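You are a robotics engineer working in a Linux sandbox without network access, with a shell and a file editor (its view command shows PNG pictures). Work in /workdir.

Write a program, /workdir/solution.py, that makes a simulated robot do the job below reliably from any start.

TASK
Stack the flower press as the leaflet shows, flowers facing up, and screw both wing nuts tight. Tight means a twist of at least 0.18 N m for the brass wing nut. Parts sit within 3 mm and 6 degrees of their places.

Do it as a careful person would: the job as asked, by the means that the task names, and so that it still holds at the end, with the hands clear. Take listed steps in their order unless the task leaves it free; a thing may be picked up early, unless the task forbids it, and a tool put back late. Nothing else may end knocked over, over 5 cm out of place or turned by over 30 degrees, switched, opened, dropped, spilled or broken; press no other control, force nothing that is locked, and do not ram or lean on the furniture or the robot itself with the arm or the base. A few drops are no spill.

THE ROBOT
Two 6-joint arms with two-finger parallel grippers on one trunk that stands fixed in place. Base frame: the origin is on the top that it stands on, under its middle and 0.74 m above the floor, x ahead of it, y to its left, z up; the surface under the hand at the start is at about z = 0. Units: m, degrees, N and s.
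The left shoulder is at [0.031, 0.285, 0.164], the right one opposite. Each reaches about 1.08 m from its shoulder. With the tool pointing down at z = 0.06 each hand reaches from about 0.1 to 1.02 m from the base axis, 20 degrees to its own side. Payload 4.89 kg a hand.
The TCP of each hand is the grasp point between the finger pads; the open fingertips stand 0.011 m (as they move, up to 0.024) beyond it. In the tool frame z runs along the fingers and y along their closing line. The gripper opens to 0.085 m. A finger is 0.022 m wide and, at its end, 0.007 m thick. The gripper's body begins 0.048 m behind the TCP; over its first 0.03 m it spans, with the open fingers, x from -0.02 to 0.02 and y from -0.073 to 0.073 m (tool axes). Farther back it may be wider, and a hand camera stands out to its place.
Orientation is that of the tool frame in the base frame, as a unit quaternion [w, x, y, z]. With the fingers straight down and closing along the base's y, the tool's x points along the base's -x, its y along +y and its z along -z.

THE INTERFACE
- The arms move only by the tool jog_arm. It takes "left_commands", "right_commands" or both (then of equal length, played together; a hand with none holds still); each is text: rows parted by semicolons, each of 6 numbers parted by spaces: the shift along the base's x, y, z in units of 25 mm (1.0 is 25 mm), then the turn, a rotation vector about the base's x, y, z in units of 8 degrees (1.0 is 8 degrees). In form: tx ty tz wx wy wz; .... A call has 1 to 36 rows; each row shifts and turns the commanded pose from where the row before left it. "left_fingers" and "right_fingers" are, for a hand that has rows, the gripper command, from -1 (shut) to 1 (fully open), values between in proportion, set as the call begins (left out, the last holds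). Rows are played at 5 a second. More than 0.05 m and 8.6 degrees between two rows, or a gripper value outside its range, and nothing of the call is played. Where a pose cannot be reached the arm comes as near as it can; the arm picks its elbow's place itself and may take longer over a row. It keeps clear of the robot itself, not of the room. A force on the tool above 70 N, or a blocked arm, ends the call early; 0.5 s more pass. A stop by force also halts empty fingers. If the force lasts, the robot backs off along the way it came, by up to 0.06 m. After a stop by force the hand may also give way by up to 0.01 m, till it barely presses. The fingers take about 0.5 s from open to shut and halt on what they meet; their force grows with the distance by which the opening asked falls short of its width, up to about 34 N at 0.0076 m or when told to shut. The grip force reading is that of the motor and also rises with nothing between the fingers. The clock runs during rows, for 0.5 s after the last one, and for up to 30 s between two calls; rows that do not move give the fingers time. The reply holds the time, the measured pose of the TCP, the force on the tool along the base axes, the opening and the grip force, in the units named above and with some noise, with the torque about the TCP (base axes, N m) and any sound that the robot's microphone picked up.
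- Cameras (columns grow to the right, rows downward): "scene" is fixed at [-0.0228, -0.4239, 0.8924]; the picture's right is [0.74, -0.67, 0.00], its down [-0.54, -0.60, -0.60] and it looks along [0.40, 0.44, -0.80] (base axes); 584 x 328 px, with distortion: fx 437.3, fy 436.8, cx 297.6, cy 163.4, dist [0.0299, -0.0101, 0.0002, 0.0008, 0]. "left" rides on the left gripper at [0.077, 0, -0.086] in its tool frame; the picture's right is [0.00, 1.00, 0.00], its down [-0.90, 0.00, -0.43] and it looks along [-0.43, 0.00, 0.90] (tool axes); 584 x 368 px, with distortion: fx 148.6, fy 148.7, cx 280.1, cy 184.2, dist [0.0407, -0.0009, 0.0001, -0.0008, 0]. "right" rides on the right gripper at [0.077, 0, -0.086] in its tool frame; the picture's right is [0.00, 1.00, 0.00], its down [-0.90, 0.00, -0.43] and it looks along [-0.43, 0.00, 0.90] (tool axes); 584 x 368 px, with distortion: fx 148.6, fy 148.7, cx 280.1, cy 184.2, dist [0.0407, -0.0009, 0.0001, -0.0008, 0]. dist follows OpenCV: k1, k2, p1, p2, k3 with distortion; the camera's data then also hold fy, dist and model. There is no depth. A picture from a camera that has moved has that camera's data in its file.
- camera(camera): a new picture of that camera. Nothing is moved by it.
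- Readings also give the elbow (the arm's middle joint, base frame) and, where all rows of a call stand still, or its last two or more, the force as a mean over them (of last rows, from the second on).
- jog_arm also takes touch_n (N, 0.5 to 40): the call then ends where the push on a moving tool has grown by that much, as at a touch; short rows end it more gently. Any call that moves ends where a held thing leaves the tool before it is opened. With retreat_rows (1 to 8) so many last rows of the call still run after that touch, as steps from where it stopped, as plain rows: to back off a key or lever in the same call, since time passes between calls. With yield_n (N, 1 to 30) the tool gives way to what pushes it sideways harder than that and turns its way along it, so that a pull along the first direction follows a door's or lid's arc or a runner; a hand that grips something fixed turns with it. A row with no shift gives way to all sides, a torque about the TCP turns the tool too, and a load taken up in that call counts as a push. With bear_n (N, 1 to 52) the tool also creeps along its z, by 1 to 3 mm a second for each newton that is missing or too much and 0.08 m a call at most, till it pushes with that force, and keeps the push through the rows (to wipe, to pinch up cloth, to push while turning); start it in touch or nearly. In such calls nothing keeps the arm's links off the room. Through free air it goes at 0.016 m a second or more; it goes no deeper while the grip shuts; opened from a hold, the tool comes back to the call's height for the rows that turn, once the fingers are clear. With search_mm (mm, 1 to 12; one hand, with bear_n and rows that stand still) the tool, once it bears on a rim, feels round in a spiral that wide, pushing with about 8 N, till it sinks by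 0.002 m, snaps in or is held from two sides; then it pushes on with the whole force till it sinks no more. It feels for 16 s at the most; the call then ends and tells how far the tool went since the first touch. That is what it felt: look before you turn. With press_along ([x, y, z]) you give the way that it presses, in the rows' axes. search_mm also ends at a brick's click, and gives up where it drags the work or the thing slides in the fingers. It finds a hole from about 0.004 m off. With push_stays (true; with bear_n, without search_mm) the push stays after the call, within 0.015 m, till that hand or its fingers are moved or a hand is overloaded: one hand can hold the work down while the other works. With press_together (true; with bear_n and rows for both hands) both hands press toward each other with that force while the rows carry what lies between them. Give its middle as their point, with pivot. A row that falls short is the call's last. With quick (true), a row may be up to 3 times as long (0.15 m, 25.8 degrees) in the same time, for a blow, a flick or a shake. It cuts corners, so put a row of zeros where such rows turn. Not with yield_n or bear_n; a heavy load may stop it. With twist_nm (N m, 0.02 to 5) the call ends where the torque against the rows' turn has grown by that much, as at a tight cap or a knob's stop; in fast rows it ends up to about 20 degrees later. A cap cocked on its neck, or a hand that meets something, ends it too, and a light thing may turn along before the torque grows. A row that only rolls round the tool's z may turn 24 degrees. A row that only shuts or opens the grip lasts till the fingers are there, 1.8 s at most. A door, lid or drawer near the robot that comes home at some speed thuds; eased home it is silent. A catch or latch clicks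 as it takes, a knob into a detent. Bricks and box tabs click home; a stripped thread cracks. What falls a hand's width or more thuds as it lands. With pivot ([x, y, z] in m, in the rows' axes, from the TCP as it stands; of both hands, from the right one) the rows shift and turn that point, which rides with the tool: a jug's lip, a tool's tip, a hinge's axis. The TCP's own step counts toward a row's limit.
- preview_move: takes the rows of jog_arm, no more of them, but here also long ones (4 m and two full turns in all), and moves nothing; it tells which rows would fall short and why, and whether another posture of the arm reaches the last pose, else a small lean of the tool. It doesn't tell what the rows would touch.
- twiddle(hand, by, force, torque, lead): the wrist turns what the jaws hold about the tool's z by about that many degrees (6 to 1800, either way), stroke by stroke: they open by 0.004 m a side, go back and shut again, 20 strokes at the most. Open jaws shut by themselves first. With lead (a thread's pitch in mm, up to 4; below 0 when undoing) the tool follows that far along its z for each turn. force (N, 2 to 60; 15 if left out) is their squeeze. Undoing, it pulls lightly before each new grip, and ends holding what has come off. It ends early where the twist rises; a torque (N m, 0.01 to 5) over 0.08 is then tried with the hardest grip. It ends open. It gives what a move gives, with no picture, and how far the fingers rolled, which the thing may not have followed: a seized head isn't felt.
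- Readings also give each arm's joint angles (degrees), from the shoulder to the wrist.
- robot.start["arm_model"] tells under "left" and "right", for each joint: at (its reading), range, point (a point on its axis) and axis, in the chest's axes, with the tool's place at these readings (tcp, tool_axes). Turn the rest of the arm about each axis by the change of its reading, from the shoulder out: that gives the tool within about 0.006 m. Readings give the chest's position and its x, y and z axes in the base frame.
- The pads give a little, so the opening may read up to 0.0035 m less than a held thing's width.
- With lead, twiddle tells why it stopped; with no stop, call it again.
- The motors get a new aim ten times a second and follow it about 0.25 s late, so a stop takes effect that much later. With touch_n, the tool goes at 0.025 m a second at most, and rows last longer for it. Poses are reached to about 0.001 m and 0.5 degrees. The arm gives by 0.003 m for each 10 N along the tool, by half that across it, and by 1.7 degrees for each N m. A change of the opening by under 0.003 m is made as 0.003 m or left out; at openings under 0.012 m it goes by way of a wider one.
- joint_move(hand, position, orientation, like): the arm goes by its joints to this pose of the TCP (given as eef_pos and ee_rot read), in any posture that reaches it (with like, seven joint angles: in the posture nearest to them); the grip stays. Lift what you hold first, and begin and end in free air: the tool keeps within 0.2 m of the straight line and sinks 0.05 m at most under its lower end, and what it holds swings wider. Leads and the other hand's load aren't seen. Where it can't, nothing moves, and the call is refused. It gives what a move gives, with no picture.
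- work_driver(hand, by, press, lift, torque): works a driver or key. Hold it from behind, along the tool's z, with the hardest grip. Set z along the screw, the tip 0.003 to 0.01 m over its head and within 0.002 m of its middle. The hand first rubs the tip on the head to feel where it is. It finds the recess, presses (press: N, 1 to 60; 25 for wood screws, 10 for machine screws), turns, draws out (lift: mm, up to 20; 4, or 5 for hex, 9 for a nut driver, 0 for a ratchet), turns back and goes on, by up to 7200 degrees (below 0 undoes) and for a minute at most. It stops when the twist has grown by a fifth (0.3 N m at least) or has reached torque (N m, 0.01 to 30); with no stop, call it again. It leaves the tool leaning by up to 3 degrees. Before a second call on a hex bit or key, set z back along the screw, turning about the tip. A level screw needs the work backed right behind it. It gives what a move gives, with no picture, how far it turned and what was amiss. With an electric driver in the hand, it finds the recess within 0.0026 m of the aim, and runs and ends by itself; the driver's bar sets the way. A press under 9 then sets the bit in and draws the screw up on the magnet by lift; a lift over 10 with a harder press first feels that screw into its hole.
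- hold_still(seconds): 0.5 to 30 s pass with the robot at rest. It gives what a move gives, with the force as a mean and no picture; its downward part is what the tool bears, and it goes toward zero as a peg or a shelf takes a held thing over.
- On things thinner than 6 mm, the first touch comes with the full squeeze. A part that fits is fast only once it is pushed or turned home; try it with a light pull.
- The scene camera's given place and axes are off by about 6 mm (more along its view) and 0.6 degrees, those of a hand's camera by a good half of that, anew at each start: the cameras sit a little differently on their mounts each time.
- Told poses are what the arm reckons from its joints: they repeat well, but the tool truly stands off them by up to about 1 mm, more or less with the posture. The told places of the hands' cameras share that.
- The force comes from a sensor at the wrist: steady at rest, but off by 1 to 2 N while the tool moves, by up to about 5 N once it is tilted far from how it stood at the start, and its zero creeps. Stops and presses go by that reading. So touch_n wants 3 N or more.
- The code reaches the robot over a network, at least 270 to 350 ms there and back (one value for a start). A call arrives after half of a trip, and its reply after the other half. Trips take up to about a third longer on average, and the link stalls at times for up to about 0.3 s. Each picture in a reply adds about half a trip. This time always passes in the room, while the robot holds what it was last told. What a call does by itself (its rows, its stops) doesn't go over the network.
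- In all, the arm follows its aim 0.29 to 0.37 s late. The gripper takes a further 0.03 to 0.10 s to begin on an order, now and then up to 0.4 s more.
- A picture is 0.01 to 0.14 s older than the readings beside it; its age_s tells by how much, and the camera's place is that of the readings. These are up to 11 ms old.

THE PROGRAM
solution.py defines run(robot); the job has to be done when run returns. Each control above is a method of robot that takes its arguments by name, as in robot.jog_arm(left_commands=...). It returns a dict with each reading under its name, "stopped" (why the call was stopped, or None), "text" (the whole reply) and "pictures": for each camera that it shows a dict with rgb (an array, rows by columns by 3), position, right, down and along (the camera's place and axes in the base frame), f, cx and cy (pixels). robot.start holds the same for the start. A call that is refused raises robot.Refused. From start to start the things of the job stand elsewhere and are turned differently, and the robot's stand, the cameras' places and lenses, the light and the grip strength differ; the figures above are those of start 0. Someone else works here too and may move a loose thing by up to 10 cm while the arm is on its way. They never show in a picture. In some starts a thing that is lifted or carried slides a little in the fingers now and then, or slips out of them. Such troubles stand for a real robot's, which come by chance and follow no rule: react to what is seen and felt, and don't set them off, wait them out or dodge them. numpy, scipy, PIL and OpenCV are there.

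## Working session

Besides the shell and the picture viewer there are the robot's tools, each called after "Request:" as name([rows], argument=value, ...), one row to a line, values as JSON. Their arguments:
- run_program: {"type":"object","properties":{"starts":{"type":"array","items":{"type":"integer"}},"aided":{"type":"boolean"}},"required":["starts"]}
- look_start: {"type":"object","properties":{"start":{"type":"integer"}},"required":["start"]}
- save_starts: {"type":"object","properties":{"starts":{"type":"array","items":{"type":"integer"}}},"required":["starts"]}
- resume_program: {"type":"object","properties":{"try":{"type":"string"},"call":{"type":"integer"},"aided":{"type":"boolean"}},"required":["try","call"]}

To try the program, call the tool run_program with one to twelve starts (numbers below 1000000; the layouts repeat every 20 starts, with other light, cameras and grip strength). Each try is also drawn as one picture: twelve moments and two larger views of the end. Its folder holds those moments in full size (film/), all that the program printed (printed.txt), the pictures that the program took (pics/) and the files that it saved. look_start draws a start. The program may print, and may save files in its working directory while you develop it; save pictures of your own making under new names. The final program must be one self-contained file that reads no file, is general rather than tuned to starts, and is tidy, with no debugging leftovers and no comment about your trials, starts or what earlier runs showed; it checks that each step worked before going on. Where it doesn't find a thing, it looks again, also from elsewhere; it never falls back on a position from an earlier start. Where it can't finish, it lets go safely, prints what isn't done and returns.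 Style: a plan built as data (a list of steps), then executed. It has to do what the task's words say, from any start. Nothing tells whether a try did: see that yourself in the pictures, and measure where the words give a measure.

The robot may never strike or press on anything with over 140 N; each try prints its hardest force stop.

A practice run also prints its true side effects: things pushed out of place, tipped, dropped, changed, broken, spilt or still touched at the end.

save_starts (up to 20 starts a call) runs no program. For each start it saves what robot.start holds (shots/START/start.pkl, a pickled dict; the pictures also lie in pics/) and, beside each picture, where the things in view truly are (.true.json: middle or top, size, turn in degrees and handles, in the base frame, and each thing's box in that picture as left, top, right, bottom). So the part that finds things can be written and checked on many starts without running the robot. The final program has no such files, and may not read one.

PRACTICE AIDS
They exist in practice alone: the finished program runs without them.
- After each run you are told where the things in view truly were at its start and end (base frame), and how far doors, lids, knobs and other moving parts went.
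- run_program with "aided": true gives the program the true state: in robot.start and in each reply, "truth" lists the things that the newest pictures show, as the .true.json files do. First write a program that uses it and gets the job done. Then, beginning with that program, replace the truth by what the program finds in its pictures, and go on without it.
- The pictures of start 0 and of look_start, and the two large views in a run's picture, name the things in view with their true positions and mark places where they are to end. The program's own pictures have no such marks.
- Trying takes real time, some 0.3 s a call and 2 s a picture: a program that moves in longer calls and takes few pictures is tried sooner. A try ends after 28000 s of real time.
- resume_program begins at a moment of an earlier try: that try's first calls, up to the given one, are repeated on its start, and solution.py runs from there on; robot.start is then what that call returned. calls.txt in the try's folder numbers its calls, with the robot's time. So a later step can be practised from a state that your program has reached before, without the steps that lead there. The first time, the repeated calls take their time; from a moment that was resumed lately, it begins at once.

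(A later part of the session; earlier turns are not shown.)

```bash
cd /workdir && cat dev/p3b_bench.py
```

```text
def hand_points(opening):
    """Points on the outside of the hand, in its tool frame."""
    tip, inner = tip_reach(opening) / MM, opening / 2 / MM
    slices = [(tip - back, (-half, half), (inner, inner + thick), spacing)
              for back, half, thick, spacing in ((0, 11, 7, 6), (18, 11, 9, 12), (30, 14, 18, 15),
                                                 (45, 20, 28, 15))]
    slices += [(-48, (-20, 20), (0, 64 + inner / 4.7), 15), (-55, (-50, -28), (0, 25), 25),
               (-72, (60, 98), (0, 22), 20), (-150, (-45, 45), (0, 45), 45)]

    def spread(low, high, spacing):
        return np.linspace(low, high, 1 + math.ceil((high - low) / spacing))

    return MM * np.array([[x, side * y, z] for z, xs, ys, spacing in slices for side in (-1, 1)
                          for x in spread(*xs, spacing) for y in spread(*ys, spacing)])


class Bench:
    """What stands on the table, as level blocks and the leaning leaflet behind them."""

    def __init__(self, base):
        ahead = wrap(base.yaw - 90, 180)
        self.board = flat_pose(*base.p[:2], BOARD_TOP, ahead) @ Pose(BASE_SETBACK * X)
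        self.edge = self.board.at_height(0) @ Pose(BOARD_SIZE[0] / 2 * X)
        self.leaflet = self.edge
        self.blocks = {"board": (self.board, BOARD_SIZE)}

    def mark_nuts(self, spots):
        """Replaces the blocks that stand for loose nuts."""
        for k in range(4):
            self.blocks.pop(("nut", k), None)
        for k, spot in enumerate(spots[:4]):
            self.blocks["nut", k] = Pose(spot + 8 * MM * Z), (30 * MM, 30 * MM)

    def height(self, points, margin=0.0):
        """The height of what lies under the points, with every block grown by the margin."""
        top = np.maximum(self.leaflet.to_local(points)[..., 0] + 3 * margin, 0) / LEAFLET_SLOPE
        for pose, size in self.blocks.values():
            local = np.abs(pose.to_local(points))
            inside = (local[..., 0] < size[0] / 2 + margin) & (local[..., 1] < size[1] / 2 + margin)
            top = np.maximum(top, inside * pose.p[2])
        return top

    def clearance(self, points, margin=0.0):
        return points[..., 2] - self.height(points, margin)

    def back_off(self, pose, opening, most):
        """How far the hand has to stay behind a pose to be clear, or None if most won't do."""
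        points = pose.to_world(hand_points(opening))
        backs = np.arange(0, most + 1e-6, 0.25 * MM)
        trials = points - np.append(backs, 15 * MM)[:, None, None] * pose.R[:, 2]
        clear = self.clearance(trials, 1.5 * MM).min(axis=1) > 0
        return backs[np.argmax(clear)] if clear[-1] and clear[:-1].any() else None

    def off_leaflet(self, pose):
        """The nearest pose at which the hand may turn freely."""
        beyond = self.leaflet.to_local(pose.p)[0] + 40 * MM
        return pose.shifted(-max(beyond, 0) * self.leaflet.R[:, 0])

    def settled(self, nut):
        """A measured nut's pose, corrected for the way it has to rest on what is under it."""
        for rest, near in ((0, 10), (90, 14)):
            if abs(nut.tilt - rest) < near:
                middle = Pose(nut.to_world(NUT_MIDDLE),
                              turn(np.cross(Z, nut.R[:, 2]), rest - nut.tilt) @ nut.R)
                nut = middle @ Pose(-NUT_MIDDLE)
        gap = self.clearance(nut.to_world(NUT_POINTS), -1.5 * MM).min()
        return nut.shifted(-gap * Z) if abs(gap) < 3.5 * MM else nut


@dataclass
class Grasp:
    """A pose at which to shut the jaws on a thing of some width."""
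    pose: Pose
    width: float
    grounded: bool = False  # the fingertips reach down to what the thing lies on

    @property
    def opening(self):
        return self.width + 10 * MM


@dataclass
class NutGrip:
    """A way to hold the nut, in millimetres in its frame. The pads have to reach past one point
    of each group of contacts, by the least cover and if they can by the full one."""
    axis: np.ndarray
    width: float
    centre: float
    contacts: list
    least: float
    full: float
    cost: float


def wing_corners(x, z):
    return [[[side * x, y * WING_THICKNESS / 2 / MM, z] for y in (-1, 1)] for side in (-1, 1)]


BY_BOSS = NutGrip(Y, 15.0, 7.5, [[[0, 0, 7.5]]], least=3, full=5, cost=0)
BY_WING_FACES = NutGrip(Y, 3.5, 14.5, [[[0, 0, 14.5]]], least=2, full=3.5, cost=3)
BY_WING_TIPS = NutGrip(X, 34.6, 13.5, wing_corners(17.3, 16.45), least=1.2, full=6, cost=2)
BY_ENDS = NutGrip(Z, 18.6, 9.3, wing_corners(11, 18.5), least=1.2, full=5, cost=2)
MOST_LEAN = 72.0


def can_stand_up(held):
    """Whether a nut that lies so in the tool frame can be set down on its seat."""
    axis = held.R[:, 2]
    lean = angle_between(axis, -Z)
    return lean < 35 or (lean < MOST_LEAN + 23 and abs(heading(axis)) < 25)


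def nut_grasps(nut):
    """Grasps on a nut from above, best first, each with how far it may be held back."""
    options = []
    for grip, side, pitch, bank in itertools.product(
            (BY_BOSS, BY_WING_FACES, BY_WING_TIPS, BY_ENDS), (-1, 1), range(-24, 25, 8),
            range(-20, 21, 4)):
        line = side * nut.R @ grip.axis
        axes = turn(Z, heading(line) - 90) @ turn(X, bank) @ turn(Y, pitch) @ DOWN
        askew = angle_between(axes[:, 1], line)
        if askew > 20:
            continue
        pose = Pose(nut.to_world(grip.centre * MM * Z), axes)
        depth = pose.to_local(nut.to_world(np.array(grip.contacts) * MM))[..., 2].min(axis=1).max()
        pose = pose.advanced(depth + grip.full * MM - tip_reach(grip.width * MM))
        cost = grip.cost + 0.1 * abs(pitch) + 0.3 * max(abs(bank) - 4, 0) + 0.2 * max(askew - 15, 0)
        cost += 0.05 * askew + (0 if can_stand_up(pose.inverse() @ nut) and grip is not BY_ENDS else 4)
        options.append((cost, Grasp(pose, grip.width * MM), (grip.full - grip.least) * MM))
    return [option[1:] for option in sorted(options, key=lambda option: option[0])]


def plate_grasps(pose, thickness):
    """Grasps across a plate, best first, each with how far it may be held back."""
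    depth = thickness - 1.5 * MM
    along = turn(Z, 0 if abs(wrap(pose.yaw - 60)) < 90 else 180)
    return [(Grasp(pose @ Pose(np.array([offset * MM, 0, tip_reach(PLATE_WIDTH) - depth]),
                               along @ turn(Z, flip) @ DOWN), PLATE_WIDTH), depth - 4 * MM)
            for offset in (0, 20, -20, 40, -40, 60, -60) for flip in (0, 180)]
```

```bash
cd /workdir && head -c 29000 dev/p4_task.py
```

```text
@dataclass(frozen=True)
class Plate:
    name: str
    tint: tuple
    thickness: float
    printed: bool = True


WOOD = (0.19, 0.28)
BASE = Plate("base", WOOD, 16 * MM, printed=False)
YELLOW = Plate("yellow pad", (0.11, 0.60), 8 * MM)
PINK = Plate("pink pad", (0.31, -0.11), 8 * MM)
BLUE = Plate("blue pad", (-0.175, -0.185), 8 * MM)
WHITE = Plate("white pad", (0.02, 0.04), 8 * MM, printed=False)
TOP = Plate("wooden top", WOOD, 12 * MM)
LAYERS = (YELLOW, PINK, BLUE, WHITE, TOP)  # the leaflet's order, from the base up

TIGHT = 0.28  # N m, well over the 0.18 that is asked for
TRAVEL_HEIGHT = 0.135
CLEAR_OF_WINGS = 46 * MM
SQUEEZE = 8.5 * MM  # an opening that falls this far short of a thing's width gives the full grip
PARKING = downward(0.45, 0.24, 0.62)
SURVEYS = (((0.38, -0.17, 0.24, 0), (0.38, 0.05, 0.24, 0), (0.38, 0.27, 0.24, 0)),
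           ((0.32, 0.25, 0.27, -40), (0.28, 0.03, 0.27, 0), (0.32, -0.2, 0.27, 40)),
           ((0.30, -0.12, 0.26, 150), (0.34, 0.05, 0.28, 90), (0.30, 0.22, 0.26, 190)))
AROUND_BASE = ((0.05, 0.06, 0.14, 0), (0.08, 0, 0.13, 90), (0, 0.17, 0.13, 90),
               (0.02, -0.06, 0.15, 170), (0.04, -0.1, 0.13, 0), (0, -0.17, 0.13, -90),
               (0.08, 0, 0.13, -90))

# Expected errors of a pose before it is fitted: x, y, z and the turns about them.
LEVEL = (10 * MM, 10 * MM, 5 * MM, 1e-4, 1e-4, 0.1)
FREE = (10 * MM, 10 * MM, 5 * MM, 0.05, 0.05, 0.1)
RESTING = (3 * MM, 3 * MM, 0.1 * MM, 0.002, 0.002, 0.1)
IN_HAND = (MM, MM, 0.3 * MM, 0.1, 0.1, 0.1)


def looks_like(plate, view, pose):
    """Whether the face at a pose has this plate's colour and shows its flowers, if it has any."""
    colour, printed = face_of(view, pose)
    log("   face", plate.name, colour, printed)
    if colour is None or printed != plate.printed:
        return False
    return min(LAYERS, key=lambda other: tint_distance(colour, other.tint)).tint == plate.tint


class Job:
    """What is known of the scene, and the steps that change it. Each step begins by looking,
    so that it can be taken again after a trouble."""

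    def __init__(self, robot):
        self.hand, self.idle = Hand(robot, "right"), Hand(robot, "left")
        self.bench = None
        self.overview = []
        self.places = {}
        self.stack_top = BOARD_TOP + BASE.thickness
        self.bolts = []
        self.turned = {}  # by how many degrees the nut on each bolt has been screwed down
        self.brass = []
        self.loose_nut = None
        self.taken_from = None

    # Getting about.

    def travel(self, target, height=TRAVEL_HEIGHT, **options):
        """Goes up, across and down, and turns the hand only well away from the leaflet."""
        here, height = self.hand.pose, max(height, target.p[2])
        up, down = here.at_height(max(height, here.p[2])), target.at_height(height)
        across = [self.bench.off_leaflet(pose) for pose in (up, down)] if self.bench else []
        self.hand.move(up, *across, down, target, **options)

    def look_from(self, pose, **options):
        self.travel(pose, **options)
        self.hand.rest()
        return self.hand.look()

    def surveys(self):
        """Sets of views of the whole work area, each from other places than the one before."""
        for stations in SURVEYS:
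            yield [self.look_from(downward(*station), opening=FULL_OPENING) for station in stations]

    def choose(self, grasps):
        """The first of the grasps for which the wrist has the range and the hand has the room."""
        for grasp, most in grasps:
            if self.hand.can_roll_to(grasp.pose):
                backs = [self.bench.back_off(grasp.pose, opening, most)
                         for opening in (grasp.opening, grasp.width)]
                if None not in backs:
                    return Grasp(grasp.pose.advanced(-max(backs)), grasp.width, max(backs) > 0)
        raise Trouble("there is no room for the fingers")

    def take(self, grasp):
        """Feels the way to a grasp from just behind it, and shuts the jaws."""
        hand = self.hand
        hand.settle(grasp.pose.advanced(-15 * MM), 0.5 * MM)
        touched = hand.feel(grasp.pose.advanced(grasp.grounded * 4 * MM).p - hand.pose.p)
        log("   felt", touched, grasp.pose.to_local(hand.pose.p) / MM)
        if touched and grasp.pose.to_local(hand.pose.p)[2] < -2.5 * MM:
            raise Trouble("the fingers met something on their way down")
        if touched:  # grounded fingers press a little, so that they cannot ride up on a wing
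            hand.shift((1.5 if grasp.grounded else -2) * MM * grasp.pose.R[:, 2])
        elif not grasp.grounded:
            hand.settle(grasp.pose, 0.5 * MM)
        hand.grip(grasp.width - SQUEEZE)
        log("   took", grasp.width, hand.opening, grasp.grounded, grasp.pose.to_local(hand.pose.p) / MM, hand.force)
        if not hand.holds or abs(hand.opening - grasp.width) > 3.5 * MM:
            raise Trouble("the jaws did not close on the part as expected")
        self.taken_from = hand.pose

    def let_go(self, opening):
        """Opens the jaws and draws the hand back along its fingers."""
        self.taken_from = None
        self.hand.grip(opening)
        self.hand.move(self.hand.pose.advanced(-22 * MM))

    def recover(self):
        """Puts down what the hand holds where it was taken from, and raises the hand."""
        hand = self.hand
        hand.rest()
        if self.taken_from and hand.holds:
            origin, self.taken_from = self.taken_from, None
            self.travel(origin.shifted(15 * MM * Z))
            hand.feel(-15 * MM * Z)
        self.taken_from = None
        hand.grip(hand.opening + 12 * MM)
        hand.move(hand.pose.at_height(max(hand.pose.p[2], TRAVEL_HEIGHT + 15 * MM)))

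    # Finding out where things are.

    def make_room(self):
        for hand, pose in ((self.idle, PARKING), (self.hand, downward(0.38, -0.17, 0.32))):
            hand.move(hand.pose.at_height(max(hand.pose.p[2], 0.36)), pose, opening=FULL_OPENING)

    def plates_seen(self, views, chart, plate, height):
        """Where the views show a plate whose upper face is at about a height, best first."""
        fits = []
        for guess in chart.plates(np.array(plate.tint), 3):
            view = min(views, key=lambda view: np.linalg.norm(view.camera().p - guess.p))
            pose, share = fit_plate([view], guess.at_height(height), plate.thickness, LEVEL)
            log("  candidate", plate.name, pose, share)
            on_leaflet = self.bench and self.bench.leaflet.to_local(pose.p)[0] > -15 * MM
            if share > 0.4 and not on_leaflet and looks_like(plate, view, pose):
                fits.append((share, pose))
        return [pose for _, pose in sorted(fits, key=lambda fit: -fit[0])]

    def find_parts(self):
        for self.overview in self.surveys():
            chart = Map(self.overview, RISER_TOP + 8 * MM)
            for plate in (BASE, *LAYERS):
                height = (BOARD_TOP if plate is BASE else RISER_TOP) + plate.thickness
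                seen = self.plates_seen(self.overview, chart, plate, height)
                if not seen:
                    break
                self.places[plate] = seen[0].at_height(height)
                self.bench = Bench(self.places[BASE])
            else:
                return
        raise Trouble(f"the {plate.name} is not in sight")

    def calibrate_camera(self):
        x, y, _ = self.places[BASE].p
        views = [self.look_from(downward(x + dx, y + dy, z, yaw), height=z)
                 for dx, dy, z, yaw in AROUND_BASE]
        plates = [(self.places[plate], plate.thickness) for plate in LAYERS]
        poses, misfit = calibrate(views, plates, self.hand.mount)
        log("mount", self.hand.mount * 1000, misfit)
        if misfit > 0.3:
            self.hand.mount[:] = 0
            self.find_parts()
            raise Trouble("the camera's views do not agree")
        self.places.update(zip(LAYERS, poses))
        base, _ = fit_plate(views, self.places[BASE], BASE.thickness, LEVEL, use=~ON_HOLE)
        self.places[BASE] = flat_pose(*base.p[:2], self.stack_top, 90 + wrap(base.yaw - 90, 180))

    def view_of_bolt(self, place, turned=0):
        pose = self.hand.over(place, 0.115, self.places[BASE].yaw + turned)
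        return self.look_from(pose, height=0.12, opening=FULL_OPENING)

    def measure_bolt(self, guess):
        """A bolt's tip, from two opposite sides so that the camera's errors cancel."""
        tips = [bolt_tip(self.view_of_bolt(guess, turned), guess) for turned in (0, -180)]
        log("bolt", tips)
        if any(tip is None for tip in tips) or np.linalg.norm(tips[0] - tips[1]) > 2.5 * MM:
            raise Trouble("a bolt's tip cannot be made out")
        return np.mean(tips, axis=0)

    def map_bench(self):
        guesses = self.places[BASE].at_height(BOLT_TOP).to_world(np.outer((-1, 1), HOLE_OFFSET * X))
        self.bolts = [self.measure_bolt(guess) for guess in guesses]
        span = self.bolts[1] - self.bolts[0]
        if abs(np.linalg.norm(span) - 2 * HOLE_OFFSET) > 1.5 * MM:
            raise Trouble("the bolts are not as far apart as the holes")
        self.places[BASE] = flat_pose(*np.mean(self.bolts, axis=0)[:2], self.stack_top, heading(span))
        self.bench = Bench(self.places[BASE])
        self.bench.leaflet = find_leaflet(self.overview, self.bench.edge)
        self.bench.blocks[BASE] = self.places[BASE], (PLATE_LENGTH, PLATE_WIDTH + 20 * MM)
        for k, bolt in enumerate(self.bolts):
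            self.bench.blocks["bolt", k] = Pose(bolt), (10 * MM, 10 * MM)
        for plate, side in itertools.product(LAYERS, (-1, 1)):
            riser = self.places[plate].at_height(RISER_TOP) @ Pose(side * RISER_OFFSET * X)
            self.bench.blocks[plate, side] = riser, RISER_SIZE
            self.bench.blocks[plate] = self.places[plate], (PLATE_LENGTH, PLATE_WIDTH)
        log("STATE", self.hand.mount * 1000, self.bolts, self.places[BASE])

    # Stacking.

    def plate_guesses(self, plate):
        yield self.places[plate]
        for views in self.surveys():
            for height in (BOARD_TOP + 13 * MM, self.stack_top + plate.thickness, BOLT_TOP):
                yield from self.plates_seen(views, Map(views, height), plate, height)

    def levelled(self, plate, pose):
        """A plate's measured pose, put right if it plainly lies flat on something known."""
        for level in (self.stack_top, RISER_TOP, BOARD_TOP, 0):
            if pose.tilt < 2.5 and abs(pose.p[2] - plate.thickness - level) < 2.5 * MM:
                return flat_pose(*pose.p[:2], level + plate.thickness, pose.yaw)
        return pose

    def view_of_plate(self, place, turned=0):
        height = max(TRAVEL_HEIGHT, place.p[2] + 75 * MM)
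        pose = downward(*place.p[:2], height, 60 + wrap(place.yaw - 60, 180) + turned)
        return self.look_from(self.bench.off_leaflet(pose), opening=PLATE_WIDTH + 10 * MM)

    def sight_plate(self, plate):
        """Looks at a plate from two sides, and searches for it if it is not where it was."""
        for guess in self.plate_guesses(plate):
            views = [self.view_of_plate(guess, turned) for turned in (-70, 0)]
            pose, share = fit_plate(views, guess, plate.thickness, FREE)
            log("sight", plate.name, pose, share)
            if share > 0.7 and looks_like(plate, views[-1], pose):
                self.places[plate] = self.levelled(plate, pose)
                return self.places[plate], views
        raise Trouble(f"the {plate.name} is not in sight with its face up")

    def pick_plate(self, plate, pose, views):
        """Takes a plate across its long edges. Returns its pose in the tool frame."""
        self.bench.blocks.pop(plate, None)
        grasp = self.choose(plate_grasps(pose, plate.thickness))
        close = self.look_from(grasp.pose.advanced(-15 * MM).shifted(15 * MM * Z))
        _, share = fit_plate([close], pose, plate.thickness, FREE, reaches=(4 * MM, 1.5 * MM, MM))
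        seen, _ = fit_plate([*views, close], pose, plate.thickness, FREE)
        log("close", seen, share)
        if share < 0.6 or np.linalg.norm(seen.p - pose.p) > 4 * MM:
            raise Trouble(f"the {plate.name} is no longer where it was")
        seen = self.levelled(plate, seen)
        grasp.pose = seen @ pose.inverse() @ grasp.pose
        self.take(grasp)
        return Pose(self.hand.pose.to_local(seen.p) * [1, 0, 1], DOWN)

    def hover_plate(self, plate, held, seat):
        """Brings the plate over the bolts, allowing for how it is seen to lie in the fingers."""
        hover = seat.at_height(BOLT_TOP + plate.thickness + 14 * MM)
        for _ in range(4):
            pose = hover @ held.inverse()
            view = self.look_from(pose, height=pose.p[2] + 6 * MM)
            seen, share = fit_plate([view], view.tool @ held, plate.thickness, FREE)
            now = view.tool.inverse() @ seen
            slid, pitch = now.p - held.p, to_rotvec(now.R @ held.R.T)[1]
            log("held", slid / MM, to_rotvec(now.R @ held.R.T), share, self.hand.opening)
            if share < 0.5 or not self.hand.holds:
                break
            if abs(pitch) < 4 and abs(slid[2]) < 6 * MM:
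                return held.shifted(slid[0] * X)
            held = Pose(now.p * [1, 0, 1], turn(Y, pitch) @ held.R)
        raise Trouble(f"the {plate.name} is not held as it should be")

    def lower_plate(self, plate, held, seat):
        hand = self.hand
        on_tips = seat.at_height(BOLT_TOP + plate.thickness) @ held.inverse()
        end = (seat @ held.inverse()).p[2]
        hand.settle(on_tips.shifted(5 * MM * Z))
        log("settled", (hand.pose.p - on_tips.p) / MM, to_rotvec(hand.pose.R @ on_tips.R.T))
        hand.feel((end - 6 * MM - hand.pose.p[2]) * Z, force=5)
        log("down", (hand.pose.p - on_tips.at_height(end).p) / MM, hand.force, hand.torque)
        if hand.pose.p[2] > end + 5 * MM:
            hand.jog([np.zeros(6)] * 3, bear_n=8, search_mm=4)
            log("searched", (hand.pose.p - on_tips.at_height(end).p) / MM, hand.force, hand.torque)
        if hand.pose.p[2] > on_tips.p[2] - 10 * MM:
            raise Trouble(f"the {plate.name} does not go over the bolts")
        self.let_go(PLATE_WIDTH + 10 * MM)
        self.places[plate] = seat

    def lies_on(self, plate, seat):
        """Whether a plate is seen to lie flat and face up in its place on the stack."""
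        if np.linalg.norm(self.places[plate].p - seat.p) > 10 * MM:
            return False
        view = self.view_of_plate(seat)
        pose, share = fit_plate([view], seat, plate.thickness, RESTING, (4 * MM, 1.5 * MM, MM), ~ON_HOLE)
        log("lies on", (pose.p - seat.p) / MM, pose.yaw, share)
        in_place = np.linalg.norm(pose.p - seat.p) < 2.5 * MM and abs(pose.yaw - seat.yaw) < 3
        return share > 0.75 and in_place and looks_like(plate, view, pose)

    def stack(self, plate):
        seat = self.places[BASE].at_height(self.stack_top + plate.thickness)
        if not self.lies_on(plate, seat):
            held = self.pick_plate(plate, *self.sight_plate(plate))
            self.lower_plate(plate, self.hover_plate(plate, held, seat), seat)
            if not self.lies_on(plate, seat):
                raise Trouble(f"the {plate.name} does not lie flat on the stack")
        self.stack_top = seat.p[2]
        self.bench.blocks[plate] = seat, (PLATE_LENGTH, PLATE_WIDTH)

    # The wing nuts.

    def nut_guesses(self):
        if self.loose_nut is not None:
            yield self.loose_nut
        for views in self.surveys():
            self.bench.mark_nuts([])
            spots = Map(views, 7 * MM, self.bench).brass_spots()
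            self.brass = [spot for spot in spots if self.bench.leaflet.to_local(spot)[0] < 0 and all(
                np.linalg.norm(spot - self.bolts[k]) > 35 * MM for k in self.turned)]
            log("brass", spots, self.brass)
            yield from sorted(self.brass, key=lambda spot: self.bench.leaflet.to_local(spot)[0])

    def sight_nut(self):
        """The pose of a loose nut, from three sides; searches for one if there is need."""
        for guess in self.nut_guesses():
            height = max(0.11, guess[2] + 50 * MM)
            poses = [downward(*guess[:2], height, self.bench.board.yaw + yaw) for yaw in (70, 0, -70)]
            views = [self.look_from(self.bench.off_leaflet(pose), height=height, opening=FULL_OPENING)
                     for pose in poses]
            nut, overlap = find_nut(views, guess)
            log("nut", nut and nutinfo(nut), overlap, nut_truth(self.hand.robot))
            if overlap > 0.66 and self.bench.leaflet.to_local(nut.p)[0] < 5 * MM:
                self.loose_nut = nut.to_world(NUT_MIDDLE)
                self.bench.mark_nuts([])
                nut = self.bench.settled(nut)
                self.bench.mark_nuts([spot for spot in self.brass
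                                      if np.linalg.norm(spot - self.loose_nut) > 25 * MM])
                return nut
        raise Trouble("no loose wing nut is in sight")

    def pick_nut(self, nut):
        """Takes a nut as best it can. Returns its pose in the tool frame."""
        grasp = self.choose(nut_grasps(nut))
        log("grasp", grasp.width, lean_and_yaw(grasp.pose.R), grasp.pose.p, grasp.grounded)
        view = self.look_from(grasp.pose.advanced(-15 * MM).shifted(10 * MM * Z),
                              opening=max(grasp.opening, 36 * MM))
        seen, overlap = fit_nut([Patch(view, nut.to_world(NUT_MIDDLE))], nut, RESTING)
        log("close", (seen.p - nut.p) / MM, nut_angle(seen, nut), overlap)
        if overlap < 0.55 or np.linalg.norm(seen.p - nut.p) > 3 * MM:
            raise Trouble("the nut is no longer where it was")
        self.hand.grip(grasp.opening)
        self.take(grasp)
        held = self.hand.pose.inverse() @ nut
        return held.shifted(-held.to_world(9.3 * MM * Z)[1] * Y)

    def nut_in_hand(self, held):
        """How the nut is seen to lie in the fingers."""
        self.hand.rest()
        view = self.hand.look()
        expected = view.tool @ held
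        seen, overlap = fit_nut([Patch(view, expected.to_world(NUT_MIDDLE))], expected, IN_HAND)
        seen = view.tool.inverse() @ seen
        log("in hand", (seen.to_world(NUT_MIDDLE) - held.to_world(NUT_MIDDLE)) / MM, to_rotvec(seen.R @ held.R.T), overlap, self.hand.opening, nut_truth(self.hand.robot))
        if overlap < 0.45:
            raise Trouble("the nut is not held as it should be")
        return seen

    def set_down(self, held, axes, place):
        """Sets the held nut down at a place, with the tool in an orientation."""
        hand = self.hand
        nut = Pose(np.zeros(3), axes) @ held
        offset = np.append(nut.to_world(NUT_MIDDLE / 2)[:2], nut.to_world(NUT_POINTS)[:, 2].min())
        pose = Pose(place - offset, axes)
        self.travel(downward(*pose.p[:2], 0.15, lean_and_yaw(axes)[1]))
        hand.move(pose.at_height(0.15), pose.shifted(12 * MM * Z))
        self.nut_in_hand(held)
        width = hand.opening
        touched = hand.feel(pose.p - 2 * MM * Z - hand.pose.p, force=3)
        log("set down", touched, (hand.pose.p - pose.p) / MM, hand.opening, hand.force)
        self.let_go(width + 14 * MM)
        hand.move(hand.pose.at_height(0.15), downward(*hand.pose.p[:2], 0.15, hand.yaw))
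        self.loose_nut = place + NUT_MIDDLE

    def stand_up(self, held):
        """Stands the held nut on the press, near enough to its end for the hand to hang over."""
        base, axis = self.places[BASE], held.R[:, 2]
        place = base.at_height(self.stack_top).to_world(35 * MM * X)
        lean = turn(Y, min(angle_between(axis, -Z), MOST_LEAN)) @ DOWN @ turn(Z, -heading(axis))
        options = [turn(Z, base.yaw + way) @ lean for way in (-10, -50)]
        self.set_down(held, next(R for R in options if self.hand.can_roll_to(Pose(place, R))), place)

    def lay_down(self, held):
        """Lays the held nut on a free part of the board, with its wings toward the robot."""
        hand, board = self.hand, self.bench.board
        places = board.to_world([[0.06, y, 0] for y in (-0.13, 0.13, -0.22, 0.22)])
        others = [spot for spot in self.brass if np.linalg.norm(spot - self.loose_nut) > 25 * MM]
        place = min(places, key=lambda place: np.linalg.norm(place - hand.pose.p)
                    + sum(np.linalg.norm(place - spot) < 70 * MM for spot in others))
        nut = hand.pose @ held
        level = turn(np.cross(nut.R[:, 2], Z), np.clip(nut.tilt - 90, 0, 40))
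        options = [turn(Z, yaw) @ level @ hand.pose.R for yaw in range(0, 360, 15)]
        axes = min((R for R in options if hand.can_roll_to(Pose(place, R))),
                   key=lambda R: R @ held.R[:, 2] @ board.R[:, 0])
        self.set_down(held, axes, place)

    def start_thread(self, k, held):
        """Sets the held nut on a bolt and gives it its first turn. Returns whether it took."""
        hand, bolt = self.hand, self.bolts[k]
        on_tip = downward(0, 0, 0, hand.free_yaw(bolt) + 150)
        on_tip = on_tip.shifted(bolt - on_tip.to_world(held.p))
        before = self.nut_in_hand(held)
        self.travel(on_tip.shifted(10 * MM * Z))
        slid = self.nut_in_hand(held).to_world(NUT_MIDDLE) - before.to_world(NUT_MIDDLE)
        if np.linalg.norm(slid) > 1.2 * MM:
            return False
        hand.settle(on_tip.shifted(2 * MM * Z))
        log("over bolt", (hand.pose.p - on_tip.p) / MM)
        hand.feel(-7 * MM * Z)
        log("on bolt", (hand.pose.p - on_tip.p) / MM, hand.force)
        if on_tip.p[2] - hand.pose.p[2] < MM:
            hand.jog([np.zeros(6)] * 3, bear_n=6, search_mm=4)
            log("searched", (hand.pose.p - on_tip.p) / MM, hand.force)
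            if on_tip.p[2] - hand.pose.p[2] < MM:
                return False
        start = hand.yaw
        free = hand.roll(-300, stride=15, bear_n=5, twist_nm=0.2)
        log("first turn", free, start - hand.yaw, (hand.pose.p - on_tip.p) / MM, hand.force, hand.torque)
        if not free:
            hand.roll(start - hand.yaw + 15, stride=15)
            return False
        self.turned[k], self.loose_nut = start - hand.yaw, None
        self.let_go(CLEAR_OF_WINGS)
        return True

    def nut_on(self, k):
        """The pose of the nut that sits on a bolt, or None."""
        left = max(BOLT_TOP - 2 * MM - THREAD_PITCH * self.turned.get(k, 0) / 360, self.stack_top)
        trials = [flat_pose(*self.bolts[k][:2], left, yaw) for yaw in range(0, 180, 10)]
        patch = Patch(self.view_of_bolt(self.bolts[k]), trials[0].to_world(NUT_MIDDLE))
        nut, overlap = fit_nut([patch], max(trials, key=patch.overlap), RESTING)
        log("on bolt?", k, (nut.p - self.bolts[k]) / MM, nut.yaw, overlap, nut_truth(self.hand.robot))
        return nut if overlap > 0.55 and np.linalg.norm(nut.p - trials[0].p) < 3 * MM else None

    def put_nut_on(self, k):
        """Brings a loose nut onto a bolt, changing the grip on it as often as that takes."""
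        self.turned.pop(k, None)
        self.bolts[k] = self.measure_bolt(self.bolts[k])
        for _ in range(6):
            held = self.pick_nut(self.sight_nut())
            by_boss = 12 * MM < self.hand.opening < 17 * MM
            if by_boss and angle_between(held.R[:, 2], -Z) < 3 and self.start_thread(k, held):
                return
            by_ends = abs(held.R[1, 2]) > 0.7
            (self.stand_up if can_stand_up(held) and not by_ends else self.lay_down)(held)
        raise Trouble("the nut does not go onto its bolt")

    def last_degrees(self, zero):
        """Turns on in small steps until the nut is tight or the wrist's range ends. Returns the
        twist, if most of it is still there a moment later."""
        hand, twist = self.hand, 0.0
        while twist < TIGHT and hand.yaw > hand.free_yaw(hand.pose.p) - 155:
            hand.jog([[0, 0, 0, 0, 0, -5], np.zeros(6), np.zeros(6)])
            twist = hand.torque[2] - zero
            log("   creep", twist, hand.yaw, hand.opening)
            if twist >= TIGHT:
                hand.rest()
                log("   rested", hand.torque[2] - zero)
                twist = min(twist, 2 * (hand.torque[2] - zero))
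        return twist

    def tighten(self, k, nut, seated):
        """Screws a nut down in half turns, with a new grip on its boss for each."""
        hand, wings = self.hand, nut.yaw
        middle = hand.free_yaw(nut.p)
        height = self.stack_top + 3 * MM + tip_reach(2 * BOSS_RADIUS)
        for stroke in range(24):
            start = middle + 70 + wrap(wings - middle - 70, 180)
            pose = downward(*self.bolts[k][:2], height, start)
            if stroke == 0:
                self.travel(pose.at_height(0.125), height=0.125, opening=CLEAR_OF_WINGS)
                hand.move(pose, touch_n=5)
            else:
                hand.roll(start - hand.yaw, stride=22.5)
            hand.settle(pose, 0.9 * MM)
            zero = hand.torque[2]
            hand.grip(0)
            if not 11 * MM < hand.opening < 17 * MM:
                raise Trouble("the jaws did not close on the nut's boss")
            seated = seated or not hand.roll(middle - 25 - hand.yaw, sink=0.7 * THREAD_PITCH,
                                             stride=15, twist_nm=0.14)
            twist = self.last_degrees(zero) if seated else 0.0
            log("stroke", stroke, start - hand.yaw, (hand.pose.p - pose.p) / MM, hand.opening, hand.force, hand.torque[2] - zero)
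            self.turned[k] += start - hand.yaw
            hand.grip(CLEAR_OF_WINGS)
            if twist >= TIGHT:
                hand.move(hand.pose.at_height(TRAVEL_HEIGHT))
                print(f"nut {k + 1}: {twist:.2f} N m after {self.turned[k] / 360:.1f} turns")
                return
            wings, seated = hand.yaw, twist > 0.12
        raise Trouble("the nut turns without getting tight")

    def screw_on(self, k):
        nut = self.nut_on(k) if k in self.turned else None
        if nut is None:
            self.put_nut_on(k)
            nut = self.nut_on(k)
        if nut is None:
            raise Trouble("the nut did not stay on its bolt")
        self.bench.blocks["bolt", k] = Pose(self.bolts[k] + 11 * MM * Z), (36 * MM, 36 * MM)
        self.tighten(k, nut, seated=False)

    def check_nut(self, k):
        """Sees that a nut is on its bolt and has run down far enough, and tries it again."""
        nut = self.nut_on(k)
        if nut is None or THREAD_PITCH * self.turned[k] / 360 < BOLT_TOP - self.stack_top - 4 * MM:
            raise Trouble("the nut is not down on the press")
        self.tighten(k, nut, seated=True)

    def withdraw(self):
        self.hand.move(self.hand.pose.at_height(0.26), opening=FULL_OPENING)
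```

```bash
cd /workdir && tail -c +29001 dev/p4_task.py; cat dev/p5_run.py; cat dev/debug.py dev/full.py dev/build.sh dev/resume.sh dev/lg.sh dev/sub.py dev/off.py
```

```text
@dataclass
class Step:
    """A method of Job with its arguments."""
    name: str
    action: Callable
    arguments: tuple = ()


PLAN = [
    Step("make room", Job.make_room),
    Step("find the parts", Job.find_parts),
    Step("calibrate the hand's camera", Job.calibrate_camera),
    Step("measure the bolts and the leaflet", Job.map_bench),
    *(Step(f"stack the {plate.name}", Job.stack, (plate,)) for plate in LAYERS),
    Step("screw the first wing nut tight", Job.screw_on, (0,)),
    Step("screw the second wing nut tight", Job.screw_on, (1,)),
    Step("check the second wing nut", Job.check_nut, (1,)),
    Step("check the first wing nut", Job.check_nut, (0,)),
    Step("take the hand away", Job.withdraw),
]
ATTEMPTS = 5


def succeeds(robot, name, action, *arguments):
    try:
        action(*arguments)
        return True
    except (Trouble, robot.Refused) as trouble:
        print(f"{name}: {trouble}")
        log("TROUBLE", name, trouble)
        return False


def execute(robot, job, plan):
    """Takes the steps in their order. Returns those that are left undone."""
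    for index, step in enumerate(plan):
        for _ in range(ATTEMPTS):
            log("STEP", step.name, robot.clock)
            if succeeds(robot, step.name, step.action, job, *step.arguments):
                break
            succeeds(robot, "let go safely", job.recover)
        else:
            return plan[index:]
    return []


def run(robot):
    undone = execute(robot, Job(robot), PLAN)
    print("Not done: " + "; ".join(step.name for step in undone) if undone else "Done.")
import pickle as _pickle, sys as _sys
_LOG = open('dev_log.txt', 'w'); _VIEWS = open('views.pkl', 'wb'); _N = [0, 0]
def _fmt(a):
    if isinstance(a, np.ndarray): return '[' + ' '.join('%.4f' % v if abs(v) < 1 else '%.2f' % v for v in a.ravel()) + ']'
    if isinstance(a, (float, np.floating)): return '%.4g' % a
    if isinstance(a, Pose): return 'P(%s yaw %.1f tilt %.1f)' % (_fmt(a.p), a.yaw, a.tilt)
    if isinstance(a, (list, tuple)): return '(' + ' '.join(_fmt(v) for v in a) + ')'
    return str(a)
def log(*a):
    _LOG.write('#%d ' % _N[0] + ' '.join(_fmt(v) for v in a) + '\n'); _LOG.flush()
class _Spy:
    def __init__(s, r): s._r = r; s.clock = 0; s.start = r.start; s.truth = r.start.get('truth')
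    def __getattr__(s, n):
        f = getattr(s._r, n)
        if not callable(f) or isinstance(f, type): return f
        def g(**k):
            _N[0] += 1
            r = f(**k)
            if 'truth' in r: s.truth = r['truth']
            if r.get('stopped') and 'as much as was asked' not in r['stopped']: log('  STOP', n, r['stopped'][:250])
            extra = [l for l in r['text'].split('\n') if not l.startswith(('left', 'right', 'chest', 'clock', 'taken', 'stopped', 'truth', 'every row', 'stops so far', 'head pan'))]
            if extra and n != 'preview_move': log('  TEXT', n, ' | '.join(extra)[:400])
            s.clock = r.get('clock', getattr(s, 'clock', 0))
            return r
        return g
_look = Hand.look
def _look2(self):
    v = _look(self)
    d = dict(v.__dict__); d['rgb'] = v.rgb.astype(np.uint8); d['tool'] = (v.tool.p, v.tool.R); d['mount'] = v.mount.copy()
    d['call'] = _N[0]; d['by'] = _sys._getframe(1).f_code.co_name + '<' + _sys._getframe(2).f_code.co_name; d['truth'] = getattr(self.robot, 'truth', None)
    _pickle.dump(d, _VIEWS); _VIEWS.flush()
    return v
Hand.look = _look2
def nut_truth(robot): return [(t['centre'], t['yaw'], t['tilt']) for t in (robot.truth or []) if 'nut' in t['name']]
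def resumed(robot, mount, bolts, top):
    robot = _Spy(robot)
    if 'arm_model' not in robot.start:
        robot.start = dict(robot.start, arm_model={'left': {'point': [[0.06, 0.42, 0]]}, 'right': {'point': [[0.06, -0.42, 0]]}})
    j = Job(robot); j.hand.mount[:] = np.array(mount) / 1000
    j.bolts = [np.array([*b, BOLT_TOP]) for b in bolts]; j.stack_top = top
    j.places[BASE] = flat_pose(*np.mean(j.bolts, axis=0)[:2], 0.027, heading(j.bolts[1] - j.bolts[0]))
    return robot, j
def nutinfo(p):
    return 'c %s axis head %.0f tilt %.1f roll %.1f span %.0f low %.1f' % (np.round(p.to_world(9.4*MM*Z)*1000, 1), heading(p.R[:,2]), p.tilt, math.degrees(math.asin(p.R[2,0])), p.yaw, p.to_world(NUT_POINTS)[:,2].min()*1000)

def _save_state(job, name):
    d = {k: v for k, v in job.__dict__.items() if k not in ('hand', 'idle', 'overview')}
    def enc(o):
        if isinstance(o, Pose): return 'Pose(np.array(%r), np.array(%r))' % (o.p.round(6).tolist(), o.R.round(8).tolist())
        if isinstance(o, np.ndarray): return 'np.array(%r)' % o.round(7).tolist()
        if isinstance(o, Plate): return {BASE: 'BASE', YELLOW: 'YELLOW', PINK: 'PINK', BLUE: 'BLUE', WHITE: 'WHITE', TOP: 'TOP'}[o]
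        if isinstance(o, Bench): return '_bench(%s)' % enc(o.__dict__)
        if isinstance(o, dict): return '{' + ','.join(enc(k) + ':' + enc(v) for k, v in o.items()) + '}'
        if isinstance(o, tuple): return '(' + ''.join(enc(v) + ',' for v in o) + ')'
        if isinstance(o, list): return '[' + ','.join(enc(v) for v in o) + ']'
        if isinstance(o, np.floating): return repr(float(o))
        return repr(o)
    with open('states.txt', 'a') as f: f.write('%d\t%s\t%s\t%s\n' % (_N[0], name, enc(job.hand.mount), enc(d)))
def _bench(d):
    b = Bench.__new__(Bench); b.__dict__.update(d); return b
_succeeds = succeeds
def succeeds(robot, name, action, *a):
    if a and isinstance(a[0], Job):
        a[0].hand.rest(); _save_state(a[0], name)
    return _succeeds(robot, name, action, *a)
_run = run
def run(robot): _run(_Spy(robot))
def _resume(robot, call, name, mount, d):
    robot = _Spy(robot); _N[0] = call
    j = Job(robot); j.hand.mount[:] = mount; j.__dict__.update(d)
    k = [s.name for s in PLAN].index(name)
    print([s.name for s in execute(robot, j, PLAN[k:])])

#!/bin/bash
# build.sh X : dev build with debug + dev/X.py as the run()
cd /workdir; cat dev/p[0-9]*.py dev/debug.py dev/$1.py > solution.py; python3 -m py_compile solution.py
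#!/bin/bash
# resume.sh RUN 'step name substring' [nth] : builds a solution that resumes at that step's start; prints the call number
cd /workdir; python3 - "$@" <<'P'
import sys,glob
rows=[l.rstrip('\n').split('\t') for l in open(glob.glob('runs/%s*/states.txt'%sys.argv[1])[0])]
r=[x for x in rows if sys.argv[2] in x[1]][int(sys.argv[3]) if len(sys.argv)>3 else 0]
open('dev/res.py','w').write('def run(robot): _resume(robot, %s, %r, %s, %s)\n'%tuple(r)); print('call',r[0],r[1])
P
dev/build.sh res
#!/bin/bash
# lg.sh RUN PATTERN : compact log lines
grep -E "$2" /workdir/runs/$1*/dev_log.txt | sed -E 's/(\.[0-9]{4})[0-9]+/\1/g; s/; the commanded pose is now the measured one//; s/stopped in row/row/; s/ \(right hand\)//' | cut -c1-${3:-200}
def sub(f, pairs):
    f='/workdir/dev/'+f
    s=open(f).read()
    for a,b in pairs:
        if isinstance(a,tuple):
            assert s.count(a[0])==1,(f,a,s.count(a[0]))
            i=s.index(a[0]); k=s.index(a[1],i) if a[1] else len(s); s=s[:i]+b+s[k:]
        else:
            assert s.count(a)==1,(f,a,s.count(a)); s=s.replace(a,b)
    open(f,'w').write(s)
import pickle, glob, time, sys
for _f in sorted(glob.glob('/workdir/dev/p[0-9]*.py')): exec(compile(open(_f).read(), _f, 'exec'))
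np.set_printoptions(precision=2, suppress=True, linewidth=200)
def log(*a): print(*a)
def load_views(run):
    f = open(glob.glob(f'/workdir/runs/{run}*/views.pkl')[0], 'rb'); out = []
    while True:
        try: d = pickle.load(f)
        except EOFError: return out
        v = View.__new__(View); v.__dict__.update(d); v.rgb = d['rgb'].astype(np.float32); v.tool = Pose(*d['tool']); out.append(v)
def sheet(ims, cols, name='v/a.png'):
    ims = [np.clip(i, 0, 255).astype(np.uint8) for i in ims]
    while len(ims) % cols: ims.append(np.zeros_like(ims[0]))
    cv2.imwrite('/workdir/' + name, np.vstack([np.hstack(ims[i:i + cols]) for i in range(0, len(ims), cols)])[:, :, ::-1])
def crop(v, point, h=40, k=4, polys=(), text=''):
    c = v.project(np.array(point)).round().astype(int); c = np.clip(c, 0, v.size - 1)
    im = cv2.copyMakeBorder(v.rgb, h, h, h, h, 0)[c[1]:c[1] + 2 * h, c[0]:c[0] + 2 * h]
    im = np.clip(cv2.resize(im, None, fx=k, fy=k, interpolation=cv2.INTER_CUBIC), 0, 255).astype(np.uint8)
    for p in polys: cv2.polylines(im, [cv2.convexHull((((v.project(p) - c + h) + .5) * k - .5).astype(np.float32)).round().astype(np.int32)], True, (0, 255, 255), 1)
    cv2.putText(im, text or str(getattr(v, 'call', '')), (3, 14), 0, 0.5, (255, 0, 0), 1)
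    return im
def views004(s, side, tag):
    M = pickle.load(open('/workdir/dev/mounts.pkl', 'rb')); out = []
    for d in pickle.load(open(f'/workdir/runs/004_start{s}/log.pkl', 'rb')):
        if d['side'] == side and d['tag'] == tag:
            v = View(d['pic'], d['p'], d['w'], M[s, side]); v.truth = d['truth']; out.append(v)
    return out
def nutcrop(v, pose, h=40, k=3, text=''):
    return crop(v, pose.to_world(NUT_MIDDLE), h, k, [pose.to_world(b) for b in NUT_BODIES], text)
def nutinfo(p):
    return 'c %s axis head %.0f tilt %.1f roll %.1f spanhead %.0f low %.1f' % (p.to_world(9.4*MM*Z)*1000, heading(p.R[:,2]), p.tilt, math.degrees(math.asin(p.R[2,0])), p.yaw, p.to_world(NUT_POINTS)[:,2].min()*1000)
def load_job(run, step, nth=0):
    class R0: start=pickle.load(open('/workdir/shots/0/start.pkl','rb'))
    def _bench(d):
        b = Bench.__new__(Bench); b.__dict__.update(d); return b
    r=[l.rstrip('\n').split('\t') for l in open(glob.glob(f'/workdir/runs/{run}*/states.txt')[0]) if step in l.split('\t')[1]][nth]
    j=Job(R0); j.hand.mount[:]=eval(r[2]); j.__dict__.update(eval(r[3],globals(),{'_bench':_bench})); return j
```

```bash
cd /workdir && dev/lg.sh 014_start55 "STEP|TROUBLE|grasp|took|set down|nut c|TEXT|STOP" 260 | sed -n 1,200p | grep -v "as much as" | tail -75
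```

```text
#0 STEP make room 0
#3 STEP find the parts 6.5
#13 STEP calibrate the hand's camera 19.8
#35 STEP measure the bolts and the leaflet 59.6
#48 STEP stack the yellow pad 93.9
#68    took 0.052 0.052 False [-0.4039 0.0896 -0.5785] [0.2000 0.3000 1.00]
#81 STEP stack the pink pad 145.2
#101    took 0.052 0.052 False [-0.6098 0.4092 -0.0785] [0.3000 0.5000 0.6000]
#114 STEP stack the blue pad 194.3
#134    took 0.052 0.052 False [0.3002 -0.5866 0.2215] [-0.6000 0.8000 0.4000]
#147 STEP stack the white pad 242.5
#165    took 0.052 0.052 False [0.2310 -0.6398 -0.5785] [-0.1000 1.20 -0.3000]
#178 STEP stack the wooden top 287.8
#196    took 0.052 0.052 False [0.1449 -0.0447 -0.4785] [-0.9000 0.6000 0.3000]
#207 STEP screw the first wing nut tight 329.4
#232 nut c [511.    5.3  18.9] axis head 30 tilt 86.5 roll -17.3 span 119 low 10.9 0.7346 (((0.51 0.268 0.018) 72 90) ((0.51 0.005 0.018) 117 90))
#232 grasp 0.0186 ([0.0000 -0.0000 0.0000] 120) [0.5109 0.0052 0.0362] False
#246    took 0.0186 0.0184 False [0.5925 0.0309 -0.2027] [0.2000 0.9000 0.8000]
#251 set down True [0.1952 0.4175 0.1002] 0.0184 [-0.4000 1.30 1.20]
#263 nut c [425.1 -40.1  18.5] axis head -179 tilt 87.7 roll -22.4 span -90 low 10.6 0.7853 (((0.51 0.268 0.018) 72 90) ((0.425 -0.04 0.018) -91 90))
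#263 grasp 0.0346 ([0.0698 0.0008 -0.0000] 0.6421) [0.4210 -0.0413 0.0361] True
#274    took 0.0346 0.0344 True [0.2246 0.5014 0.6825] [-0.9000 -0.2000 6.30]
#279 set down True [-0.6963 0.0050 -0.3033] 0.0344 [0.0000 1.00 4.50]
#282 TROUBLE screw the first wing nut tight the hand cannot reach its aim
#286 TROUBLE let go safely the hand cannot reach its aim
#286 STEP screw the first wing nut tight 473
#320 nut c [314.5 127.9  83.3] axis head -104 tilt 0.4 roll 0.1 span 157 low 73.8 0.7799 (((0.51 0.268 0.018) 72 90) ((0.314 0.127 0.08) -22 0))
#320 grasp 0.015 ([0.0000 -0.0000 0.0000] -22.91) [0.3145 0.1279 0.0980] False
#331    took 0.015 0.0151 False [0.0432 -0.2043 -1.03] [-0.2000 1.30 0.1000]
#441   STOP jog_arm row 2: the torque grew by the amount asked
#454 STEP screw the second wing nut tight 763.8
#479 nut c [510.9 268.   18.2] axis head -14 tilt 93.4 roll 21.4 span 75 low 9.8 0.8059 (((0.51 0.268 0.018) 72 90) ((0.314 0.018 0.08) 171 0))
#479 grasp 0.0186 ([0.0000 -0.0000 0.0000] 76.13) [0.5108 0.2681 0.0359] False
#488    took 0.0186 0.0187 False [-0.2663 -0.0950 -0.3668] [-0.5000 1.30 0.5000]
#493 set down True [-0.3321 0.2745 0.0000] 0.0187 [-0.5000 1.00 1.10]
#505 nut c [424.3 310.   18.3] axis head 179 tilt 88.2 roll 20.7 span -90 low 10.6 0.8209 (((0.424 0.31 0.018) -89 90) ((0.314 0.018 0.08) 171 0))
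#505 grasp 0.0346 ([-0.0698 0.0007 0.0000] -0.6109) [0.4202 0.3112 0.0359] True
#516    took 0.0346 0.0344 True [-0.1581 0.0041 0.6430] [-0.5000 2.00 4.70]
#521 set down True [-0.5192 0.2203 -0.0878] 0.0344 [0.2000 1.10 3.20]
#525 TROUBLE screw the second wing nut tight the hand cannot reach its aim
#529 TROUBLE let go safely the hand cannot reach its aim
#529 STEP screw the second wing nut tight 902
#563 nut c [315.2 126.9  83.6] axis head -118 tilt 2.5 roll 1.4 span 6 low 73.9 0.7959 (((0.316 0.127 0.08) 5 0) ((0.314 0.018 0.08) 171 0))
#563 grasp 0.015 ([0.0000 -0.0000 0.0000] -174) [0.3152 0.1269 0.0980] False
#577    took 0.015 0.0151 False [-0.3131 -0.6405 0.3652] [0.2000 1.40 0.3000]
#672   STOP jog_arm row 3: the torque grew by the amount asked
#679 STEP check the second wing nut 1172
#700 STEP check the first wing nut 1204
#720 STEP take the hand away 1234
```

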